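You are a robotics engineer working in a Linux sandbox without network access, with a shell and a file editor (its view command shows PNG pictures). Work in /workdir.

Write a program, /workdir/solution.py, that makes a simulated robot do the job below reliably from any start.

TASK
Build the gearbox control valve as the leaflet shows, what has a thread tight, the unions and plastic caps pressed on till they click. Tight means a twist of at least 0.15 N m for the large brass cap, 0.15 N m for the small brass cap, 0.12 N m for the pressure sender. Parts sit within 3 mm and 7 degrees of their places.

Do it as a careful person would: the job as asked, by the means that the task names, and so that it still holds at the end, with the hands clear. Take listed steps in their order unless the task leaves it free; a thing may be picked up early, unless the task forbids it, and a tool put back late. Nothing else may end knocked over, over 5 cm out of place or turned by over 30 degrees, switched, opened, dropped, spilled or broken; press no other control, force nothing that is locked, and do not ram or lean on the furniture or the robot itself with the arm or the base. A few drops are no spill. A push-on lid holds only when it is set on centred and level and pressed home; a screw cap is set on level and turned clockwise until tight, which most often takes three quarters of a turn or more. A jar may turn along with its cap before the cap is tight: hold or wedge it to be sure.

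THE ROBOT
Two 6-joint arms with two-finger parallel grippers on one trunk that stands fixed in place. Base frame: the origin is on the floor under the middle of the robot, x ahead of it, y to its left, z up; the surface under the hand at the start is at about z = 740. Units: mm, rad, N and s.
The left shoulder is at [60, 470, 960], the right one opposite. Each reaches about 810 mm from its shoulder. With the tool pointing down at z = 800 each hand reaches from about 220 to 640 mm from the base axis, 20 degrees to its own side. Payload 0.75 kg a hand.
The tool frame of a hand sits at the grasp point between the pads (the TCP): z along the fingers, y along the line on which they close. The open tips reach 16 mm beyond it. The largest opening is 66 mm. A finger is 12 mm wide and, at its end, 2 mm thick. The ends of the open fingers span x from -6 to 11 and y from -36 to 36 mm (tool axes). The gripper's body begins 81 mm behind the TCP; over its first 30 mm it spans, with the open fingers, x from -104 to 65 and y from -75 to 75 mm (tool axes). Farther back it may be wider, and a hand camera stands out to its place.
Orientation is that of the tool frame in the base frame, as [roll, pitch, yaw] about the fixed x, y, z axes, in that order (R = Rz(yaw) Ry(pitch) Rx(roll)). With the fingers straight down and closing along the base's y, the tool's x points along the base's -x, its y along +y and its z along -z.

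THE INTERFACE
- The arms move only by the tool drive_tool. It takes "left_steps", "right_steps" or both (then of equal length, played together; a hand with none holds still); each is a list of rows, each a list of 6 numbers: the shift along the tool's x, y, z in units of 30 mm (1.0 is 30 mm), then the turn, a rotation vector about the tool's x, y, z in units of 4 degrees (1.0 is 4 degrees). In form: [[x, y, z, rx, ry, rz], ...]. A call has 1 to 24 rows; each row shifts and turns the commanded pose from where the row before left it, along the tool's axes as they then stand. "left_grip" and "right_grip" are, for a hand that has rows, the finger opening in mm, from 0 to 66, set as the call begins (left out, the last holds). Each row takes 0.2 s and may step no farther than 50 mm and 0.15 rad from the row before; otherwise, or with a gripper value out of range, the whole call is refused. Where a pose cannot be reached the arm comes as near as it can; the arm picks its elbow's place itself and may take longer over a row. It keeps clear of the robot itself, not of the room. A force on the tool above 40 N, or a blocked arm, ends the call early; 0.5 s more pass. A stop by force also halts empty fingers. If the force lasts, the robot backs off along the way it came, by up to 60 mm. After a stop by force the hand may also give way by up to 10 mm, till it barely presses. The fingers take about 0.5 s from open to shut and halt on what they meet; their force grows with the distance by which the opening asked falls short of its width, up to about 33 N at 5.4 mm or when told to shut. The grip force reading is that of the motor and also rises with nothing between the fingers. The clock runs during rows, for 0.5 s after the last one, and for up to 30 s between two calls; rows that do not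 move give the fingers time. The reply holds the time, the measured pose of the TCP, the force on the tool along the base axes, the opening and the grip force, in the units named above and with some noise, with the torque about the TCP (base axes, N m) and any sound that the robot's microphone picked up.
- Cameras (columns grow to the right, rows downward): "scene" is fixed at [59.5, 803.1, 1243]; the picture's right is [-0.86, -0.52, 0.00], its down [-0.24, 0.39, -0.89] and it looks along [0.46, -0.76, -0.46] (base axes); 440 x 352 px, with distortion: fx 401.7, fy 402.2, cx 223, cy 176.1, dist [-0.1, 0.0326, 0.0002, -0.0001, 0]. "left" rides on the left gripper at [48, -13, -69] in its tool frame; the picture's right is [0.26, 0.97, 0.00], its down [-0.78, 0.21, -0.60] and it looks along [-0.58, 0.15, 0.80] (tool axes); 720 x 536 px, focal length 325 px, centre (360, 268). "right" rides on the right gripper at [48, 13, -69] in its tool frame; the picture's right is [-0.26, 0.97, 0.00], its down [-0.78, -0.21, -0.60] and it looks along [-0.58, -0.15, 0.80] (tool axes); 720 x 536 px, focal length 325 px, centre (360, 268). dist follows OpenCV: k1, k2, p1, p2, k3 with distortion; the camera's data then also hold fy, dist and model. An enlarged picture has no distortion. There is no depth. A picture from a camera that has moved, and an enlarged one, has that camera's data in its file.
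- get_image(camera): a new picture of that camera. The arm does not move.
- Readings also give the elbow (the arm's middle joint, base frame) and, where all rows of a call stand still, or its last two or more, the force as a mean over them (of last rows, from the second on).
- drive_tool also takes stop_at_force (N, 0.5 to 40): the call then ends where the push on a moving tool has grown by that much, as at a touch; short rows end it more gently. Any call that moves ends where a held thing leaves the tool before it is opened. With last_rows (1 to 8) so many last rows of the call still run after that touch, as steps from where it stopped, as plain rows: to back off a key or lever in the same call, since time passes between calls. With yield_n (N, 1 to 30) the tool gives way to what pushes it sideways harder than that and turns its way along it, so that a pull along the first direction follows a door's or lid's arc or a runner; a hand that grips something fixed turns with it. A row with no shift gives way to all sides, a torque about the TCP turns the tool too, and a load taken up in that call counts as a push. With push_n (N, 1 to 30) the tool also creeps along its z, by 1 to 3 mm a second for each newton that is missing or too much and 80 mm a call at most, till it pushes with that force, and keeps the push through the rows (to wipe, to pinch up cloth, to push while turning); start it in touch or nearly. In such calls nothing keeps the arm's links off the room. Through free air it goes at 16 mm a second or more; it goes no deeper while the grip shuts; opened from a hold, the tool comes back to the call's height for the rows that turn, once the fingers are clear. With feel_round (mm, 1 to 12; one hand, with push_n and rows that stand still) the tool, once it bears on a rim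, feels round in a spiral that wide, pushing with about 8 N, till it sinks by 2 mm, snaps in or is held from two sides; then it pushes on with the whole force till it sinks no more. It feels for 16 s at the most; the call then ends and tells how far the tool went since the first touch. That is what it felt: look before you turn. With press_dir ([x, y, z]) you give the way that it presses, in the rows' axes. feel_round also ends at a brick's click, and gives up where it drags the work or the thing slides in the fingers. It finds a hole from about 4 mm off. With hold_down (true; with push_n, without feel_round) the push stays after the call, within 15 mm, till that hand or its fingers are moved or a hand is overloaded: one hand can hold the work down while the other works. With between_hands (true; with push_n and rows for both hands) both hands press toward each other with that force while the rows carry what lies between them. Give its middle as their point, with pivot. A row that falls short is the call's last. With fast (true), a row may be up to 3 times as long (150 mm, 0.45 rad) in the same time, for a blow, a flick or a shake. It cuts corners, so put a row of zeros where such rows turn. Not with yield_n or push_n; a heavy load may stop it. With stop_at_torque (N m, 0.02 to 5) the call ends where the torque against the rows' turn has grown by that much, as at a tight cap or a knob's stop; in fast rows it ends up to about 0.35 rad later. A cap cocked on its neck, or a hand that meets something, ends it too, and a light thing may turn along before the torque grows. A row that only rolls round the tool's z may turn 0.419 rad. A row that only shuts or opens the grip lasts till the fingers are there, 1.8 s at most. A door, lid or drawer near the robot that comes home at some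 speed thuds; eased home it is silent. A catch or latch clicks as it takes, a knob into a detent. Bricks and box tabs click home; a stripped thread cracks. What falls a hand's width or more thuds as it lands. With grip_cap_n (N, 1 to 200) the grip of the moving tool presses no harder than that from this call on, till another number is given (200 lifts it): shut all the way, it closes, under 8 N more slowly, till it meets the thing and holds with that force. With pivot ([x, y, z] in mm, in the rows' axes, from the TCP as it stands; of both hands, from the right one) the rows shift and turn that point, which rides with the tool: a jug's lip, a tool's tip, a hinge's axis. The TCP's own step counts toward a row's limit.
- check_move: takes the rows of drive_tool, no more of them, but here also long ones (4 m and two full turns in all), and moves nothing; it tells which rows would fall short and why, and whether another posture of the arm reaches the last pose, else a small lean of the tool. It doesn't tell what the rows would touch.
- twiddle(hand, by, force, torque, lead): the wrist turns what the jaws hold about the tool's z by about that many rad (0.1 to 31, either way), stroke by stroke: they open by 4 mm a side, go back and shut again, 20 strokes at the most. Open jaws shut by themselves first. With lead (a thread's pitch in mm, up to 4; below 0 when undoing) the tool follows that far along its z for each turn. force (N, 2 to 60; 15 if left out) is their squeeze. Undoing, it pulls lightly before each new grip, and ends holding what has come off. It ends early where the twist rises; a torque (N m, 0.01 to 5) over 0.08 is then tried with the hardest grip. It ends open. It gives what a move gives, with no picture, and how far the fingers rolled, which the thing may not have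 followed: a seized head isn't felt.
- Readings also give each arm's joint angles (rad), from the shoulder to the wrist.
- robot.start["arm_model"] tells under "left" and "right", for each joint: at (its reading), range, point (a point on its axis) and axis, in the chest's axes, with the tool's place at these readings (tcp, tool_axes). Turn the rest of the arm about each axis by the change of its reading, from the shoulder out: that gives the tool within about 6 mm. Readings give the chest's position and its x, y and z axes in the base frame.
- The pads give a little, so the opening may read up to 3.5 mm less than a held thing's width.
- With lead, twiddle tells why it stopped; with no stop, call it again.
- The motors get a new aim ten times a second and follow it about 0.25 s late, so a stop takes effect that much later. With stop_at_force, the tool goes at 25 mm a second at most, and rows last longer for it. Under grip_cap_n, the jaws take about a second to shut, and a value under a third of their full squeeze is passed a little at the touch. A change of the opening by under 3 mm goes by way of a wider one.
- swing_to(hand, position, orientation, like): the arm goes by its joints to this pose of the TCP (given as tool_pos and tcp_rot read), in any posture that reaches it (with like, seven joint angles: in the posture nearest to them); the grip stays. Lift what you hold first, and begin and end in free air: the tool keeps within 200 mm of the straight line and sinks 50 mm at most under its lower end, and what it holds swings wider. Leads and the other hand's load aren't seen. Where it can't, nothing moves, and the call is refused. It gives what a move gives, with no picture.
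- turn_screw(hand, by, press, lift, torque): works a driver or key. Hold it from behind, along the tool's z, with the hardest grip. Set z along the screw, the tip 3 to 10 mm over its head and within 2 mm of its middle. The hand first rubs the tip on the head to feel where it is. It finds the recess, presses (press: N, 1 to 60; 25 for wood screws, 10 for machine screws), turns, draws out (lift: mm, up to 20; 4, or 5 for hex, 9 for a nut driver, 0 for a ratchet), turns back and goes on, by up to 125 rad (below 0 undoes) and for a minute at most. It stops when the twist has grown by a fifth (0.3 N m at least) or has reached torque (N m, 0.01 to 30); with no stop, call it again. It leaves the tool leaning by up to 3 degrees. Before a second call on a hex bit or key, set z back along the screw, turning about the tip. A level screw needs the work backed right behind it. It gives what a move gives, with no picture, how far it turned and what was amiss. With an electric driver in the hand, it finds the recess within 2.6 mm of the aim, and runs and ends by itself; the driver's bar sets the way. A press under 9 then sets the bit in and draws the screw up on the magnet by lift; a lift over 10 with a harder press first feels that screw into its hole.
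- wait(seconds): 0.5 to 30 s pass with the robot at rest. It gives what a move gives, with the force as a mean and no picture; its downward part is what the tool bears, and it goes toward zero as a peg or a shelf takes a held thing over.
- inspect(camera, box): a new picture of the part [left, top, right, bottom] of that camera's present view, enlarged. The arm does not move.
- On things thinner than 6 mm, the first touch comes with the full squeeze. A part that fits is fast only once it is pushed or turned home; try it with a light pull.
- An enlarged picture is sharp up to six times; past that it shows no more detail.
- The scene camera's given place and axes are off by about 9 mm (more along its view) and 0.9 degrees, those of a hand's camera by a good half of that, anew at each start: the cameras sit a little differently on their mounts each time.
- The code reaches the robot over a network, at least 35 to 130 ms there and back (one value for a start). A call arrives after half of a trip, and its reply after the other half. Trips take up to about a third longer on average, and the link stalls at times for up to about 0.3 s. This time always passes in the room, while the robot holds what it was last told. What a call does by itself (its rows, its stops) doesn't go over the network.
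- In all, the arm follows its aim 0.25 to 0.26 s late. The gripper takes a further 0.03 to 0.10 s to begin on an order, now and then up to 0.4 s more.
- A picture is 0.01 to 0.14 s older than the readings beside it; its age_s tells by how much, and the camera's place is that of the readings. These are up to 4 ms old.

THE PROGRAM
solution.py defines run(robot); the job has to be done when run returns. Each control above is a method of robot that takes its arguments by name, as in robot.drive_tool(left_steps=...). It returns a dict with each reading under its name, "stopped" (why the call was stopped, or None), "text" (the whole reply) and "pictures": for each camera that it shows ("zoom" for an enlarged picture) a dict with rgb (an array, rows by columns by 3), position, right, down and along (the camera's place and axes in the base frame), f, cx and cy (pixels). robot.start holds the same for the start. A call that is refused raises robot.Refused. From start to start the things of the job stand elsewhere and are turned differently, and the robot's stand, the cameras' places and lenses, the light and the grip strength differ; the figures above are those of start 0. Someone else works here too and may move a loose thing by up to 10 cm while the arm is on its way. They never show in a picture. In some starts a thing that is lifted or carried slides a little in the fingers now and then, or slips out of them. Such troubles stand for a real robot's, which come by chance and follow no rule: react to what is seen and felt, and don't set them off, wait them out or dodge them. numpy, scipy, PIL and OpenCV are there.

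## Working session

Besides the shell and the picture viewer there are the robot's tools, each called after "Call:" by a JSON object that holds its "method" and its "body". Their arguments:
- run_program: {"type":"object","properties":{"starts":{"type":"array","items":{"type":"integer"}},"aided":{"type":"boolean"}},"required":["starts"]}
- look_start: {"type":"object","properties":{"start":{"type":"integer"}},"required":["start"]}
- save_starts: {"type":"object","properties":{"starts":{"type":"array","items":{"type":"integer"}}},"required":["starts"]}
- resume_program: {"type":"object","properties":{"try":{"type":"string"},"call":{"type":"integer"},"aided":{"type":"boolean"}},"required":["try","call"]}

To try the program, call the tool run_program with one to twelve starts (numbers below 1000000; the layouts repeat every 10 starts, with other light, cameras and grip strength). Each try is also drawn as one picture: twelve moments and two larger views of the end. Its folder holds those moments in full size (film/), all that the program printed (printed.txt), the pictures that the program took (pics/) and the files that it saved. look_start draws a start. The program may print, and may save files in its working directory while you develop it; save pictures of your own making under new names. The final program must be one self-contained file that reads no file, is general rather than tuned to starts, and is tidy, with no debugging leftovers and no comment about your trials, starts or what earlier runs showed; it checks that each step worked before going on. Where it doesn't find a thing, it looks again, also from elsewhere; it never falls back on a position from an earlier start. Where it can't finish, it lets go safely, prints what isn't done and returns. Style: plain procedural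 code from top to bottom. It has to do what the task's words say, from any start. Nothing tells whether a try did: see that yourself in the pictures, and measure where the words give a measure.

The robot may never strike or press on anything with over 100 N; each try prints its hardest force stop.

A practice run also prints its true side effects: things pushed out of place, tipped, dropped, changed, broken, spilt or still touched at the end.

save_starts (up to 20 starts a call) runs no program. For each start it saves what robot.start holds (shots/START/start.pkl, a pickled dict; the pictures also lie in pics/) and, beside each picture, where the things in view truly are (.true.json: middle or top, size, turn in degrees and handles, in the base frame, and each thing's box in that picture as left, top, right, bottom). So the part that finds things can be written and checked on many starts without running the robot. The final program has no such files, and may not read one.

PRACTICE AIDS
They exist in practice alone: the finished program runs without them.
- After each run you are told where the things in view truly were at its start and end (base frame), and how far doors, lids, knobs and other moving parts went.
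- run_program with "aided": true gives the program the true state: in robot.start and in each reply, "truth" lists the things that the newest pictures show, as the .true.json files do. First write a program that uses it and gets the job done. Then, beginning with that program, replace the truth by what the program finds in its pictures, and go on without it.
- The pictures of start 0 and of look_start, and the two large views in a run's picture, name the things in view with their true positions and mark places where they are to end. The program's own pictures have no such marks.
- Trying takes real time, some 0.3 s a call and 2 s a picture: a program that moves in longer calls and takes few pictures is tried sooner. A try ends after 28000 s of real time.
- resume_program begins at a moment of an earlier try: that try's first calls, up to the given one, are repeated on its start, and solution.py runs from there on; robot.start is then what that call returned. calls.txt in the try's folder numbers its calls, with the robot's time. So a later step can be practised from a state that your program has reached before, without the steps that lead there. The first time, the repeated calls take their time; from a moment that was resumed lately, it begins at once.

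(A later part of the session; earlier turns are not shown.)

```bash
cd /workdir; cat src/10_arm.py src/20_see.py
```

```text
"""Builds the gearbox control valve.

Units are mm, rad and N, except where a name says degrees. Poses are (position, rotation matrix) in the
base frame. The joint readings are off by some degrees, so both arms first calibrate themselves on the
valve block, the two boards and their own fingertips; all later poses are true ones.
"""
import cv2
import numpy as np
from scipy.optimize import least_squares
from scipy.spatial.transform import Rotation

HANDS = ("left", "right")
UP = np.array([0.0, 0.0, 1.0])
TABLE_Z = 740.0


class Trouble(Exception):
    """A step did not work."""


# ---------------------------------------------------------------- arm geometry

SHOULDER = {"left": np.array([60.0, 470.0, 960.0]), "right": np.array([60.0, -470.0, 960.0])}
UPPER_ARM, FOREARM, HAND_LENGTH = np.array([59.55, 0.0, 300.0]), 300.0, 199.8
JOINT_SIGN = {"left": np.array([-1, 1, 1, -1, 1, -1]), "right": np.ones(6)}
JOINT_STIFFNESS = np.array([43, 265, 227, 10.4, 37, 10.4])  # N m per rad
FULL_REACH = 582.0
ARM = {}
SOUNDS = []


def rot_z(angle):
    c, s = np.cos(angle), np.sin(angle)
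    return np.array([[c, -s, 0], [s, c, 0], [0, 0, 1.0]])


def rot_y(angle):
    c, s = np.cos(angle), np.sin(angle)
    return np.array([[c, 0, s], [0, 1.0, 0], [-s, 0, c]])


def rot(vector):
    return cv2.Rodrigues(np.asarray(vector, float))[0]


def rot_vector(R):
    return Rotation.from_matrix(R).as_rotvec()


def yaw_of(R):
    return np.degrees(np.arctan2(R[1, 0], R[0, 0]))


def raised(pose, height):
    return pose[0] + height * UP, pose[1]


def leaning(yaw, lean):
    """Fingers down, but leaning so that they point away along yaw (both in degrees)."""
    return rot_z(np.radians(yaw)) @ rot_y(-np.radians(lean)) @ np.diag([-1.0, 1.0, -1.0])


def bearing(hand, point):
    """Direction from the shoulder to a point, in degrees."""
    return np.degrees(np.arctan2(point[1] - SHOULDER[hand][1], point[0] - SHOULDER[hand][0]))


def forward(hand, q):
    upper = rot_z(q[0]) @ rot_y(q[1])
    fore = upper @ rot_y(q[2])
    R = fore @ rot_z(q[3]) @ rot_y(q[4]) @ rot_z(q[5])
    return SHOULDER[hand] + upper @ UPPER_ARM + fore[:, 2] * FOREARM + R[:, 2] * HAND_LENGTH, R


def jacobian(hand, q):
    upper = rot_z(q[0]) @ rot_y(q[1])
    fore = upper @ rot_y(q[2])
    rolled = fore @ rot_z(q[3])
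    along = (rolled @ rot_y(q[4]))[:, 2]
    wrist = along * HAND_LENGTH
    elbow = wrist + fore[:, 2] * FOREARM
    shoulder = elbow + upper @ UPPER_ARM
    axes = np.array([UP, upper[:, 1], upper[:, 1], fore[:, 2], rolled[:, 1], along])
    return np.vstack([np.cross(axes, [shoulder, shoulder, elbow, wrist, wrist, wrist]).T, axes.T])


def stretch(hand, p, R):
    """Distance from the shoulder to the wrist."""
    return np.linalg.norm(p - R[:, 2] * HAND_LENGTH - SHOULDER[hand])


def inverse(hand, p, R):
    wrist = p - R[:, 2] * HAND_LENGTH - SHOULDER[hand]
    upper, kink = np.linalg.norm(UPPER_ARM), np.arctan2(UPPER_ARM[0], UPPER_ARM[2])
    bend = np.arccos(np.clip((wrist @ wrist - upper**2 - FOREARM**2) / (2 * upper * FOREARM), -1, 0.993))
    base = np.arctan2(wrist[1], wrist[0])
    lift = np.arctan2(np.hypot(wrist[0], wrist[1]), wrist[2]) - kink
    lift -= np.arctan2(FOREARM * np.sin(bend), upper + FOREARM * np.cos(bend))
    M = (rot_z(base) @ rot_y(lift + bend + kink)).T @ R
    return np.array([base, lift, bend + kink, np.arctan2(M[1, 2], M[0, 2]), np.arccos(np.clip(M[2, 2], -1, 1)),
                     np.arctan2(M[2, 1], -M[2, 0])])


def gravity_load(q):
    """Rough torque of the arm's own weight on each joint, in N m."""
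    upper, fore = q[1] + 0.196, q[1] + q[2]
    outward = np.sin(fore) * np.cos(q[4]) + np.cos(fore) * np.sin(q[4]) * np.cos(q[3])
    pitch = np.cos(fore) * np.sin(q[4]) + np.sin(fore) * np.cos(q[4]) * np.cos(q[3])
    elbow = 3.7 * np.sin(fore) + 0.8 * outward
    return np.array([0, 6.0 * np.sin(upper) + elbow, elbow, -0.8 * np.sin(fore) * np.sin(q[4]) * np.sin(q[3]), 0.8 * pitch, 0])


def true_joints(q, errors):
    """errors: 6 joint offsets, 6 sags per N m, then the camera mount's turn and shift."""
    return q + errors[:6] + errors[6:12] * gravity_load(q)


def true_pose(hand, q=None):
    return forward(hand, true_joints(ARM[hand]["q"] if q is None else q, ARM[hand]["errors"]))


def joints_for(hand, p, R):
    """The joint readings at which the tool truly has this pose."""
    wanted = q = inverse(hand, p, R)
    for _ in range(3):
        q = q + wanted - true_joints(q, ARM[hand]["errors"])
    return q


def refined_joints(hand, q, pose):
    """Joint angles near q that agree with a read pose, which has more digits."""
    p, R = forward(hand, q)
    weight = np.array([16, 16, 16, 1500, 1500, 1500])
    miss = np.r_[pose[0] - p, rot_vector(pose[1] @ R.T)] * weight
    A = np.vstack([jacobian(hand, q) * weight[:, None], np.eye(6) * 2500])
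    return q + np.linalg.lstsq(A, np.r_[miss, np.zeros(6)], rcond=None)[0]


def note_readings(reply):
    for hand in HANDS:
        q = np.array(reply[hand + "_joint angles"])[[0, 1, 3, 4, 5, 6]] * JOINT_SIGN[hand]
        pose = np.array(reply[hand + "_tool_pos"]), Rotation.from_euler("xyz", reply[hand + "_tcp_rot"]).as_matrix()
        ARM[hand].update(q=refined_joints(hand, q, pose), width=reply[hand + "_width"])
    if reply.get("heard"):
        SOUNDS.append(str(reply["heard"]))


def clicks():
    """How many catches have been heard to take, less those heard to come loose again."""
    return sum(sound.count("snap") + sound.count("click") - sound.count("pop") for sound in SOUNDS)


def awkwardness(hand, p, R):
    """Above 0 where the arm is overstretched or its wrist nearly straight or twisted far round."""
    q = inverse(hand, p, R)
    return max((stretch(hand, p, R) - FULL_REACH) / 50, 0.33 - q[4], abs(q[3]) - 2.0, abs(q[5]) - 2.7)


# ---------------------------------------------------------------- moving

def begin_arms(start):
    for hand in HANDS:
        p, R = forward(hand, np.array(start["arm_model"][hand]["at"])[[0, 1, 3, 4, 5, 6]] * JOINT_SIGN[hand])
        picture = start["pictures"][hand]
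        ARM[hand] = {"errors": np.zeros(18), "command": (p, R), "heading": np.zeros(6), "held": None,
                     "mount": (R.T @ (picture["position"] - p), R.T @ camera_axes(picture))}
    note_readings(start)


def joint_lag(q, heading):
    """Friction keeps each joint behind its command, by an amount that depends on the way it is going."""
    load = gravity_load(q)[1]
    lag = -heading * np.array([2.5, 0, 5.5, 1.5, 2.5, 2.5])
    lag[1] = np.interp(heading[1], [-1, 1], [4.2 * load - 2, 1.5 * load - 19])
    return lag / 1000


def drive(robot, hand, rows, grip=None, **options):
    if grip is not None:
        options[hand + "_grip"] = float(np.clip(grip, 0, 66))
    for first in range(0, len(rows), 24):
        try:
            reply = robot.drive_tool(**{hand + "_steps": rows[first:first + 24]}, **options)
        except robot.Refused as refusal:
            raise Trouble(f"a move was refused: {refusal}")
        note_readings(reply)
        if reply["stopped"]:
            break
    if reply["stopped"]:
        ARM[hand]["command"] = forward(hand, ARM[hand]["q"])
    ARM[hand]["force"], ARM[hand]["torque"] = np.array(reply[hand + "_wrist_force"]), np.array(reply[hand + "_wrist_torque"])
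    return reply


def hold_still(robot, hand, rows, **options):
    return drive(robot, hand, [[0.0] * 6] * rows, **options)


def send(robot, hand, commands, rest=1, **options):
    """Drives through a list of commanded poses."""
    p, R = ARM[hand]["command"]
    rows = []
    for p_next, R_next in commands:
        turn = rot_vector(R.T @ R_next)
        parts = int(max(np.linalg.norm(p_next - p) / 48, np.linalg.norm(turn) / 0.14)) + 1
        shift = (p_next - p) / parts
        for _ in range(parts):
            rows.append((R.T @ shift / 30).tolist() + (np.degrees(turn) / parts / 4).tolist())
            R = R @ rot(turn / parts)
        p = p_next
    ARM[hand]["command"] = p, R
    return drive(robot, hand, rows + [[0.0] * 6] * rest, **options)


def point_jacobian(hand, q, point):
    q = true_joints(q, ARM[hand]["errors"])
    J = jacobian(hand, q)
    J[:3] += np.cross(J[3:].T, forward(hand, q)[1] @ point).T
    return J


def follow(robot, hand, path, press=None, **options):
    """Moves through a list of joint readings. press is (point of the tool, downward force) for a move in contact.
    In free air, what is missed at the end corrects the next move."""
    arm = ARM[hand]
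    last, commands = arm["q"].copy(), []
    for q in path:
        moves = np.abs(q - last) > np.array([0.5, 1.5, 2, 3, 3, 3]) / 1000
        arm["heading"] = np.where(moves, np.sign(q - last), arm["heading"])
        last[moves] = q[moves]
        beyond = 0 if press is None else -press[1] * point_jacobian(hand, q, press[0])[2] / 1000 / JOINT_STIFFNESS
        commands.append(forward(hand, q - joint_lag(q, arm["heading"]) + beyond))
    reply = send(robot, hand, commands, **options)
    if press is None:
        if reply["stopped"]:
            raise Trouble(f"the {hand} arm was stopped: {reply['stopped']}")
        (p, R), (p_meant, R_meant) = forward(hand, arm["q"]), forward(hand, path[-1])
        arm["command"] = arm["command"][0] + 0.7 * (p - p_meant), rot(0.6 * rot_vector(R @ R_meant.T)) @ arm["command"][1]
    return reply


def line(hand, start, end, step=20.0):
    turn = rot_vector(start[1].T @ end[1])
    count = int(max(np.linalg.norm(end[0] - start[0]) / step, np.linalg.norm(turn) / 0.09)) + 1
    return [joints_for(hand, start[0] + (end[0] - start[0]) * k / count, start[1] @ rot(turn * k / count)) for k in range(1, count + 1)]


def move(robot, hand, pose, step=20.0, **options):
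    """A straight line to a true pose."""
    return follow(robot, hand, line(hand, true_pose(hand), pose, step), **options)


def travel(robot, hand, pose, height=0.0, **options):
    """A long way to a true pose: up to a height, across by turning the joints evenly, and down."""
    start = true_pose(hand)
    first, last = [(np.r_[p[:2], max(p[2], height)], R) for p, R in (start, pose)]
    path = line(hand, start, first) if first[0][2] > start[0][2] + 3 else [ARM[hand]["q"]]
    q_first, q_last = path[-1], joints_for(hand, *last)
    count = int(max(np.linalg.norm(last[0] - first[0]) / 36, np.abs(q_last - q_first).max() / 0.11)) + 2
    for share in np.linspace(0, 1, count + 1)[1:]:
        p, R = true_pose(hand, q_first + (q_last - q_first) * share)
        path.append(joints_for(hand, np.r_[p[:2], max(p[2], min(first[0][2], last[0][2]))], R))
    if last[0][2] > pose[0][2]:
        path += line(hand, last, pose)
    return follow(robot, hand, path, **options)


def place_of(hand, point):
    p, R = true_pose(hand)
    return p + R @ point


def arm_axes(hand, point):
    """Columns: away from the shoulder, across the arm, up."""
    return rot_z(np.radians(bearing(hand, point)))


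def steer(robot, hand, point, goal, step, slope=0.0):
    """One step of a point of the tool up or down, toward a line that rises from a goal and leans outward by slope.
    The step is a pure shift, since every small turn of the tool upsets its place by a millimetre."""
    arm, axes = ARM[hand], arm_axes(hand, goal)
    out, across, height = axes.T @ (place_of(hand, point) - goal)
    sideways = -0.6 * across
    if abs(across) > 0.4 and np.sign(sideways) != arm["heading"][0]:
        arm["heading"][0] = np.sign(sideways)
        sideways += 1.4 * np.sign(sideways)
    outward = slope * step - (0.5 if slope else 0.15) * (out - slope * height)
    p, R = arm["command"]
    rows = 1 + int(abs(step) / 3)
    send(robot, hand, [(p + axes @ [outward, sideways, step] * k / rows, R) for k in range(1, rows + 1)], rest=0)


def lower(robot, hand, point, goal, slope=0.0, beyond=0.0):
    """Lets a point of the tool down to a goal, or a little beyond it, in small steps. False if it comes to bear first."""
    behind = 0.0
    for _ in range(int((place_of(hand, point)[2] - goal[2]) / 2) + 8):
        height = place_of(hand, point)[2] - goal[2] + beyond
        if height < 0.5:
            return True
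        step = min(2.2, height + 0.6)
        steer(robot, hand, point, goal, -step, slope)
        behind = 0.7 * behind + step - (height - (place_of(hand, point)[2] - goal[2] + beyond))
        trace('lower', arm_axes(hand, goal).T @ (place_of(hand, point) - goal), ARM[hand]['force'][2], round(behind, 1), lags(hand)) #DEV
        if behind > 2.5 and ARM[hand]["force"][2] > 3.5:
            break
    return False


def lift(robot, hand, point, height):
    """Draws a point of the tool straight up in small steps. False if it is held back."""
    start = place_of(hand, point)
    bear(robot, hand, point, raised(true_pose(hand), 3), -0.1)
    for _ in range(int(height / 4) + 6):
        trace('lift', arm_axes(hand, start).T @ (place_of(hand, point) - start), ARM[hand]['force'][2]) #DEV
        if place_of(hand, point)[2] > start[2] + height:
            return True
        if ARM[hand]["force"][2] < -12:
            break
        steer(robot, hand, point, start, 4.0)
    return False


def bear(robot, hand, point, pose, force, **options):
    """In contact, heads for a pose close by and presses down with a point of the tool.
    The elbow keeps still, as the friction would upset the force; the wrist makes up for it."""
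    arm = ARM[hand]
    J, weight = point_jacobian(hand, arm["q"], point), np.array([1, 1, 1, 60, 60, 60])
    miss = np.r_[pose[0] + pose[1] @ point - place_of(hand, point), rot_vector(pose[1] @ true_pose(hand)[1].T)]
    change = np.linalg.lstsq(J * weight[:, None] * [1, 1, 0, 1, 1, 1], miss * weight, rcond=None)[0]
    arm["heading"] = np.array([0, np.sign(force), 0, 0, 0, 0.0])
    q = arm["q"] + change - joint_lag(arm["q"], arm["heading"]) - force * J[2] / 1000 / JOINT_STIFFNESS
    return send(robot, hand, [forward(hand, q)], **options)


def sink(robot, hand, point, pose, force):
    """Presses the tool down toward a pose with no more than about that force, or till something clicks.
    Returns the height that is left."""
    load, resting, fallen, goal, heard, clicked = 0.1, 0, 0.0, pose[0] + pose[1] @ point, len(SOUNDS), clicks()
    height = place_of(hand, point)[2] - goal[2]
    for _ in range(30):
        if height < 0.7 or resting == 2 or len(SOUNDS) > heard and clicks() >= clicked:
            break
        if fallen > 1.5 and height > 7:
            follow(robot, hand, [joints_for(hand, *raised(pose, height - 5))], press=(point, load))
        else:
            bear(robot, hand, point, raised(pose, max(height - 2.5, 0)), load)
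        fallen = height - (place_of(hand, point)[2] - goal[2])
        height -= fallen
        trace('sink', arm_axes(hand, goal).T @ (place_of(hand, point) - goal), 'push %.1f' % load, ARM[hand]['force'][2], lags(hand), np.degrees(rot_vector(true_pose(hand)[1] @ pose[1].T))) #DEV
        resting = resting + 1 if fallen < 0.3 and load >= force else 0
        load = np.clip(load + (min(1 + load / 4, 1.6) if fallen < 1 else min(3 - fallen, 0) / 2), 0.1, force)
< truncated lines 352-472 >
...nudged(pose, change):
    """A pose shifted and turned in its own axes."""
    return pose[0] + pose[1] @ change[:3], pose[1] @ rot(change[3:])


def difference(pose, other):
    p, R = relative(pose, other)
    return np.r_[p, rot_vector(R)]


def fit_edges(shots, pose, doubt, reaches, expected=None):
    """Fits a thing's pose. shots are (view, camera pose, edge model as a function of the camera's place in the
    thing's frame); doubt is how far the six pose values may lie from the expected ones, in the thing's axes.
    Returns the pose, the share and the number of edge points that agree, and their information matrix."""
    expected = pose if expected is None else expected
    stiffness = np.diag(1 / np.array(doubt, float)**2)
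    share, count, information = 0.0, 0, np.zeros((6, 6))
    for reach in reaches:
        matches, total = [], 0
        for view, camera, model in shots:
            edges, pixels, normals = outline(view, relative(camera, pose), model(relative(pose, camera)[0]))
            total += len(pixels)
            if len(pixels):
                distance, strength = nearest_edges(view, pixels, normals, edges[2], reach)
                good = strength > 2.0
                matches.append((view, camera, edges[0][good], (pixels + normals * distance[:, None])[good], normals[good]))
        if sum(len(match[2]) for match in matches) < 8:
            return pose, 0.0, 0, np.zeros((6, 6))
        for _ in range(4):
            misses, slopes = [], []
            for view, camera, points, found, normals in matches:
                p, R = relative(camera, pose)
                pixels, depth = project(view, (p, R), points)
                pull = np.c_[normals * view["f"], -((pixels - view["centre"]) * normals).sum(1)] / depth[:, None] @ R
                misses.append(((found - pixels) * normals).sum(1))
                slopes.append(np.c_[pull, np.cross(points, pull)])
            miss, slope = np.concatenate(misses), np.vstack(slopes)
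            weight = 1 / (1 + (miss / max(0.4, reach / 4))**2) / max(1.0, reach / 3)**2
            information = slope.T @ (slope * weight[:, None])
            pull = slope.T @ (miss * weight) + stiffness @ difference(pose, expected)
            pose = nudged(pose, np.linalg.solve(information + stiffness, pull))
        count = int((np.abs(miss) < 0.9).sum())
        share = count / total
    return pose, share, count, information


def slopes_of(view):
    """For each pixel, the squares and the product of the picture's slopes across and down, and whether it is free."""
    if "slopes" not in view:
        light = cv2.GaussianBlur(np.sqrt(view["rgb"] + 4), (0, 0), 1.3)
        across, down = cv2.Sobel(light, -1, 1, 0), cv2.Sobel(light, -1, 0, 1)
        view["slopes"] = np.dstack([(across**2).sum(2), (down**2).sum(2), (across * down).sum(2), 1 - view["hidden"]]).astype(np.float32)
    return view["slopes"]


def edge_scores(view, pose, edges, shifts):
    """How well the edges match the picture for each shift of the thing (in its own axes), from 0 to 1."""
    pixels = project(view, pose, edges[0])[0]
    tangent = project(view, pose, edges[0] + 0.1 * edges[1])[0] - pixels
    u, v = (tangent / (np.linalg.norm(tangent, axis=1)[:, None] + 1e-12)).T
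    pixels = project(view, pose, (edges[0] + shifts[:, None]).reshape(-1, 3))[0].reshape(len(shifts), -1, 2)
    xx, yy, xy, free = sample(slopes_of(view), np.clip(pixels, -9, 9999)).transpose(2, 0, 1)
    free = free * in_picture(view, pixels)
    crosswise, lengthwise = xx * v**2 + yy * u**2 - 2 * xy * u * v, xx * u**2 + yy * v**2 + 2 * xy * u * v
    match = np.maximum(crosswise - 4 * lengthwise, 0) / (crosswise + lengthwise + 1.5)
    return (match * free).sum(1) / (free.sum(1) + 0.15 * len(u))


def best_shifts(scores, shifts, apart, count):
    chosen = []
    for _ in range(count):
        chosen.append(shifts[scores.argmax()])
        scores = np.where(np.linalg.norm(shifts - chosen[-1], axis=1) < apart, -1, scores)
    return chosen


# ---------------------------------------------------------------- the fingers as the camera sees them

def finger_edges(width, eye):
    edges = []
    for side in (-1, 1):
        near, far, back, outer, outer_end = [
            (x, side * (width / 2 + y), z)
            for x, y, z in ((8.55, -0.04, 16), (-1.6, -0.04, 16), (-18.96, 4.84, -32.85), (8.14, 1.91, 16), (15.05, 16.88, -17.85))]
        edges.append(segment(outer, outer_end, 25, -side))
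        if width / 2 - side * eye[1] > 6:
            edges += [segment(far, back, 25, side), some(segment(near, far, 10, side), slice(1, -1))]
    return joined(edges)


def finger_mask(view):
    """The pixels that the fingers cover, and a little more."""
    mask = np.zeros(view["rgb"].shape[:2], np.uint8)
    tool = relative(camera_mount(view["hand"]), (np.zeros(3), np.eye(3)))
    tip = [(8.55, 0, 16), (-1.6, 0, 16), (8.14, 1.9, 16), (-30, 8, -64), (21, 30, -48), (20, 4, -40)]
    knuckle = [(20, 1, -40), (27, 3, -48), (27, 40, -48), (22, 60, -60), (25, 1, -66), (-30, 8, -64), (-30, 60, -64)]
    for side in (-1, 1):
        for corners in (tip, knuckle):
            points = np.array([(x, side * (view["width"] / 2 + y), z) for x, y, z in corners])
            pixels = np.clip(project(view, tool, points)[0], -20000, 20000)
            cv2.fillConvexPoly(mask, cv2.convexHull(pixels.astype(np.int32)), 1)
    margin = 2 * int(3 * view["f"] / 325) + 1
    return cv2.dilate(mask, np.ones((margin, margin), np.uint8)) > 0


def fit_fingers(views):
    """The tool's pose in the camera's frame, from pictures of the fingers at different openings."""
    nominal = relative(ARM[views[0]["hand"]]["mount"], (np.zeros(3), np.eye(3)))
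    shifts = np.mgrid[-16:17:2, -14:15:1, -16:17:2].reshape(3, -1).T
    score = np.zeros(len(shifts))
    for view in views:
        light = cv2.GaussianBlur(np.log(view["rgb"].mean(2) + 10), (0, 0), 2.5)
        gradient = np.dstack([cv2.Sobel(light, -1, 1, 0), cv2.Sobel(light, -1, 0, 1)])
        edges, _, normals = outline(view, nominal, finger_edges(view["width"], ARM[view["hand"]]["mount"][0]))
        pixels = project(view, nominal, (edges[0] + shifts[:, None]).reshape(-1, 3))[0].reshape(len(shifts), -1, 2)
        score += (sample(gradient, pixels) * normals * edges[2][:, None]).sum((1, 2))
    origin = (np.zeros(3), np.eye(3))
    shots = [(view, origin, lambda eye, width=view["width"]: finger_edges(width, eye)) for view in views]
    guess = nudged(nominal, np.r_[shifts[score.argmax()], 0, 0, 0])
    return fit_edges(shots, guess, [8, 8, 8, 0.01, 0.01, 0.01], (10, 6, 3, 2), nominal)


# ---------------------------------------------------------------- the block and the boards
# Their frames lie on their top faces, with x along the block's front to its right end and y to the rear.

BLOCK_HEIGHT, BOARD_HEIGHT = 55.0, 18.0
PORTS = {  # x, y, height of the rim, radius of the bore
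    "spool": (-70, -12, 0, 11.2), "in": (0, -25, 0, 8.75), "out": (52, -25, 0, 6.15), "sender": (76, 22, 0, 7.15),
    "large": (-26, 22, 8, 10.2), "small": (28, 23, 8, 7.2)}
HALF_SIZE = {"left board": (100.0, 100.0), "right board": (100.0, 100.0), "block": (95.0, 45.0)}
FIXTURE_HEIGHT = {"block": BLOCK_HEIGHT, "left board": BOARD_HEIGHT, "right board": BOARD_HEIGHT}
FIXTURES = {}  # x, y, z, yaw of each
SIGHTINGS = []


def fixture_pose(name, values=None):
    values = FIXTURES[name] if values is None else values
    return values[:3], rot_z(values[3])


def block_edges(eye):
    edges = [circle(np.array([x, y, z]), radius, 28, 1) for x, y, z, radius in PORTS.values()]
    edges += [segment((-50, -45, 0), (90, -45, 0), 30), segment((95, -40, 0), (95, 40, 0), 20),
              segment((90, 45, 0), (-90, 45, 0), 36), segment((-95, 40, 0), (-95, -20, 0), 16)]
    if eye[1] < -65:
        label = [(-23.9, -45, -31.5), (76, -45, -31.5), (76, -45, -11.85), (-23.9, -45, -11.85)]
        edges += [segment(label[k], label[(k + 1) % 4], 5 if k % 2 else 14, 1) for k in range(4)]
    return joined(edges)


def board_edges(name, eye):
    x, y = HALF_SIZE[name]
    corners = [(-x, -y, 0), (x, -y, 0), (x, y, 0), (-x, y, 0)]
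    return joined([some(segment(corners[k], corners[(k + 1) % 4], 50), slice(3, -3)) for k in range(4)])


def fixture_model(name):
    return block_edges if name == "block" else lambda eye: board_edges(name, eye)


def from_above(view, image, height, corner, size, cell):
    """A picture resampled on a level grid (rows along x), and where that is in plain view."""
    x, y = np.meshgrid(corner[0] + cell * np.arange(size[0]), corner[1] + cell * np.arange(size[1]), indexing="ij")
    world = relative(camera_pose(view), (np.zeros(3), np.eye(3)))
    pixels, depth = project(view, world, np.c_[x.ravel(), y.ravel(), np.full(x.size, height)])
    pixels = np.clip(pixels, -50, 2000).reshape(*x.shape, 2)
    seen = (depth.reshape(x.shape) > 20) & in_picture(view, pixels)
    return sample(image, pixels), seen & (sample(view["hidden"].astype(np.float32), pixels) < 0.5)


def tint(view):
    """Logarithms of red and blue against green, relative to the table's colour."""
    light = np.log(view["smooth"] + 4) - np.log(ARM[view["hand"]]["table colour"] + 4)
    return light[..., 0] - light[..., 1], light[..., 2] - light[..., 1]


def fixture_guesses(view, name):
    """The likeliest places of a board (a wooden square) or of the block (six dark holes) in a picture."""
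    cell, half = 2.0, 66
    corner, size = (250, -550 if name == "right board" else -200), (260, 420)
    height = TABLE_Z + FIXTURE_HEIGHT[name]
    red, blue = tint(view)
    if name == "block":
        light = np.log(view["rgb"].mean(2) + 4)
        top, seen = from_above(view, light, height, corner, size, cell)
        grey = from_above(view, ((red > 0.08) & (red < 0.45) & (blue > -0.1)).astype(np.float32), height, corner, size, cell)[0]
        pits = cv2.morphologyEx(cv2.GaussianBlur(top, (0, 0), 1.2), cv2.MORPH_BLACKHAT, np.ones((15, 15), np.uint8))
        evidence = cv2.dilate(np.minimum(cv2.GaussianBlur(pits, (0, 0), 1.5), 0.6) * seen, np.ones((3, 3), np.uint8))
        evidence *= cv2.blur(grey, (15, 15))
    else:
        wood, seen = from_above(view, ((red > 0.3) & (red < 0.85) & (blue < -0.1)).astype(np.float32), height, corner, size, cell)
        evidence = (2 * wood - 1) * seen
    x, y = np.mgrid[-half:half + 1, -half:half + 1] * cell
    guesses = []
    for yaw in np.radians(np.arange(-150, -29, 4) if name == "block" else np.arange(-134, -45, 4)):
        along, across = np.cos(yaw) * x + np.sin(yaw) * y, np.cos(yaw) * y - np.sin(yaw) * x
        for scale in (0.92, 1.0, 1.08):
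            if name == "block":
                shape = sum(np.hypot(along - scale * px, across - scale * py) < 3 for px, py, _, _ in PORTS.values())
                shape = shape / shape.sum() - 1.0 * (inside := (np.abs(along) < 90) & (np.abs(across) < 40)) / inside.sum()
            else:
                out = np.maximum(np.abs(along) - scale * HALF_SIZE[name][0], np.abs(across) - scale * HALF_SIZE[name][1])
                shape = 1.0 * (out < 0) - 2.0 * ((out > 0) & (out < 16))
            score = cv2.filter2D(evidence.astype(np.float32), -1, shape.astype(np.float32), borderType=cv2.BORDER_CONSTANT)
            if name != "block":
                side = corner[1] + cell * np.arange(size[1]) > 100
                score[:, side != (name == "left board")] = -1e9
            i, j = np.unravel_index(score.argmax(), score.shape)
            eye = camera_pose(view)[0]
            place = eye + (np.array([corner[0] + cell * i, corner[1] + cell * j, height]) - eye) / scale
            guesses.append((score[i, j], (place, rot_z(yaw))))
    return [pose for _, pose in sorted(guesses, key=lambda guess: -guess[0])[:8]]


def fit_fixture(view, name, loose):
    """The pose of a board or the empty block in a picture, and how exact that is. None if it isn't found."""
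    shots = [(view, camera_pose(view), fixture_model(name))]
    if loose:
        fits = [fit_edges(shots, guess, [20, 20, 20, 0.1, 0.1, 0.1], (14, 10, 6, 3, 2)) for guess in fixture_guesses(view, name)]
    else:
        fits = [fit_edges(shots, fixture_pose(name), [4, 4, 4, 0.03, 0.03, 0.03], reaches) for reaches in ((10, 6, 3, 2), (4, 2, 2))]
    pose, share, count, information = max(fits, key=lambda fit: fit[2])
    return (pose, information) if share >= 0.6 and count >= (110 if name == "block" else 80) else None


def note_fixture(name, pose):
    FIXTURES[name] = np.r_[pose[0][:2], TABLE_Z + FIXTURE_HEIGHT[name], np.radians(yaw_of(pose[1]))]


def sight_fixture(view, name, loose=False):
    """Fits the block or a board in a picture and keeps the result for the calibration. True if it was found."""
    found = fit_fixture(view, name, loose)
    if found is None:
        return False
    pose, information = found
    if name not in FIXTURES:
        note_fixture(name, pose)
    SIGHTINGS.append({"hand": view["hand"], "q": view["q"], "name": name, "pose": relative(camera_pose(view), pose),
                      "weight": weight_of(information, [0.15, 0.15, 0.15, 0.002, 0.002, 0.001])})
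    return True


def weight_of(information, floor):
    """The matrix that turns a pose difference into residuals, trusting no value to less than its floor."""
    covariance = np.linalg.inv(information + 1e-6 * np.eye(6)) + np.diag(np.square(floor))
    return np.linalg.cholesky(np.linalg.inv(covariance)).T


def calibrate():
    """Solves for the errors of both arms and the places of the fixtures from all sightings so far."""
    names = list(FIXTURES)
    usual = np.r_[np.zeros(6), 0, 0, 0.0003, 0.0045, 0.002, 0, np.zeros(6)]
    spread = np.r_[0.03, 0.02, 0.02, 0.06, 0.03, 0.06, 1e-5, 0.0003, 0.0006, 0.003, 0.003, 1e-5, [0.008] * 3, [8] * 3]

    def residuals(x):
        errors = dict(zip(HANDS, x[:36].reshape(2, 18)))
        places = dict(zip(names, x[36:].reshape(-1, 4)))
        out = [(errors[hand] - usual) / spread for hand in HANDS]
        out += [[(places[name][2] - TABLE_Z - FIXTURE_HEIGHT[name]) / 0.3] for name in names]
        for hand in HANDS:
            tool, weight = ARM[hand]["fingers"]
            out.append(weight @ difference(tool, relative(camera_mount(hand, errors[hand]), (np.zeros(3), np.eye(3)))))
        for seen in SIGHTINGS:
            predicted = relative(camera_pose(seen, errors[seen["hand"]]), fixture_pose(seen["name"], places[seen["name"]]))
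            miss = seen["weight"] @ difference(seen["pose"], predicted)
            out.append(miss / (1 + miss @ miss / 25)**0.25)
        return np.concatenate(out)

    x = np.concatenate([ARM[hand]["errors"] for hand in HANDS] + [FIXTURES[name] for name in names])
    x = least_squares(residuals, x, x_scale="jac", max_nfev=12).x
    for k, hand in enumerate(HANDS):
        ARM[hand]["errors"] = x[18 * k:18 * k + 18]
    FIXTURES.update(zip(names, x[36:].reshape(-1, 4)))
```

```bash
cd /workdir; sed -n 345,366p src/10_arm.py; sed -n 1,112p src/20_see.py
```

```text
        else:
            bear(robot, hand, point, raised(pose, max(height - 2.5, 0)), load)
        fallen = height - (place_of(hand, point)[2] - goal[2])
        height -= fallen
        trace('sink', arm_axes(hand, goal).T @ (place_of(hand, point) - goal), 'push %.1f' % load, ARM[hand]['force'][2], lags(hand), np.degrees(rot_vector(true_pose(hand)[1] @ pose[1].T))) #DEV
        resting = resting + 1 if fallen < 0.3 and load >= force else 0
        load = np.clip(load + (min(1 + load / 4, 1.6) if fallen < 1 else min(3 - fallen, 0) / 2), 0.1, force)
    return height


def push(robot, hand, point, forces, done):
    """Pushes straight down with a point of the tool, with one force after another till done() is true, and eases off again.
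    Each joint's command leads by just the share of the load that it has to bear, so that nothing is pushed sideways."""
    relaxed = ARM[hand]["command"]
    lead = -point_jacobian(hand, ARM[hand]["q"], point)[2] / 1000 / JOINT_STIFFNESS
    start = place_of(hand, point) #DEV
    for force in forces:
        reply = send(robot, hand, [forward(hand, inverse(hand, *relaxed) + force * lead)], rest=0)
        trace('push', round(force, 1), arm_axes(hand, start).T @ (place_of(hand, point) - start), ARM[hand]['force'][2], lags(hand)) #DEV
        if done() or reply["stopped"]:
            break
    send(robot, hand, [relaxed])


# ---------------------------------------------------------------- fitting edge models to pictures
# An edge model is (points, tangents, polarity). Polarity +1 means that the picture is brighter to the
# right of the tangent, -1 darker, 0 either.

def camera_axes(picture):
    u, _, v = np.linalg.svd(np.array([picture["right"], picture["down"], picture["along"]]).T)
    return u @ v


def camera_mount(hand, errors=None):
    errors = ARM[hand]["errors"] if errors is None else errors
    p, R = ARM[hand]["mount"]
    return p + errors[15:18], rot(errors[12:15]) @ R


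def camera_pose(view, errors=None):
    errors = ARM[view["hand"]]["errors"] if errors is None else errors
    return compose(forward(view["hand"], true_joints(view["q"], errors)), camera_mount(view["hand"], errors))


def compose(outer, inner):
    return outer[0] + outer[1] @ inner[0], outer[1] @ inner[1]


def relative(frame, pose):
    return frame[1].T @ (pose[0] - frame[0]), frame[1].T @ pose[1]


def make_view(hand, picture):
    rgb = picture["rgb"].astype(np.float32)
    return {"hand": hand, "q": ARM[hand]["q"], "width": ARM[hand]["width"], "f": picture["f"],
            "centre": np.array([picture["cx"], picture["cy"]]) - 0.5, "rgb": rgb, "smooth": cv2.GaussianBlur(rgb, (0, 0), 0.8)}


def look(robot, hand):
    view = make_view(hand, robot.get_image(camera=hand)["pictures"][hand])
    view["hidden"] = finger_mask(view)
    return view


def project(view, pose, points):
    """Pixels and depths of a thing's points; pose is the thing's pose in the camera's frame."""
    seen = points @ pose[1].T + pose[0]
    depth = np.maximum(seen[:, 2], 1.0)
    return seen[:, :2] / depth[:, None] * view["f"] + view["centre"], depth


def segment(a, b, count, polarity=0):
    a, b = np.array(a, float), np.array(b, float)
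    points = a + np.outer((np.arange(count) + 0.5) / count, b - a)
    return points, np.tile((b - a) / np.linalg.norm(b - a), (count, 1)), np.full(count, polarity)


def circle(centre, radius, count, polarity=0):
    a = np.arange(count) * 2 * np.pi / count
    return centre + radius * np.c_[np.cos(a), np.sin(a), 0 * a], np.c_[-np.sin(a), np.cos(a), 0 * a], np.full(count, polarity)


def joined(edges):
    return tuple(np.concatenate(column) for column in zip(*edges))


def some(edges, keep):
    return tuple(column[keep] for column in edges)


def in_picture(view, pixels):
    return ((pixels > 4) & (pixels < np.array(view["rgb"].shape[1::-1]) - 5)).all(-1)


def outline(view, pose, edges):
    """The edges that fall in the free part of the picture, with their pixels and normals there."""
    pixels, depth = project(view, pose, edges[0])
    keep = (depth > 15) & in_picture(view, pixels)
    if "hidden" in view:
        keep[keep] = ~view["hidden"][pixels[keep, 1].astype(int), pixels[keep, 0].astype(int)]
    edges, pixels = some(edges, keep), pixels[keep]
    tangent = project(view, pose, edges[0] + 0.1 * edges[1])[0] - pixels
    tangent /= np.linalg.norm(tangent, axis=1)[:, None] + 1e-12
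    return edges, pixels, np.c_[-tangent[:, 1], tangent[:, 0]]


def sample(image, pixels):
    pixels = pixels.astype(np.float32)
    return cv2.remap(image, pixels[..., 0], pixels[..., 1], cv2.INTER_LINEAR, borderMode=cv2.BORDER_REPLICATE)


def nearest_edges(view, pixels, normals, polarity, reach):
    """Distance along each normal to the best edge within reach, and that edge's strength."""
    steps = np.arange(-reach - 1, reach + 1.01, 0.5)
    line = pixels[:, None] + normals[:, None] * steps[None, :, None]
    aside = np.c_[-normals[:, 1], normals[:, 0]][:, None]
    profile = sum(sample(view["smooth"], line + aside * k) for k in (-1, 0, 1)) / 3
    slope, steps = profile[:, 2:] - profile[:, :-2], steps[1:-1]
    strength = np.where(polarity[:, None] == 0, np.sqrt((slope**2).mean(2) + 3 * slope.var(2)), slope.mean(2) * polarity[:, None])
    middle = strength[:, 1:-1]
    peak = (middle >= strength[:, 2:]) & (middle > strength[:, :-2])
    merit = peak * np.sqrt(np.maximum(middle, 0)) * np.exp(-0.5 * (steps[1:-1] / (0.8 * reach))**2)
    best, row = merit.argmax(1) + 1, np.arange(len(pixels))
    a, b, c = strength[row, best - 1], strength[row, best], strength[row, best + 1]
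    return steps[best] + np.clip(0.25 * (a - c) / np.minimum(a - 2 * b + c, -1e-6), -0.5, 0.5), b * (merit.max(1) > 0)


def nudged(pose, change):
    """A pose shifted and turned in its own axes."""
    return pose[0] + pose[1] @ change[:3], pose[1] @ rot(change[3:])


def difference(pose, other):
    p, R = relative(pose, other)
```

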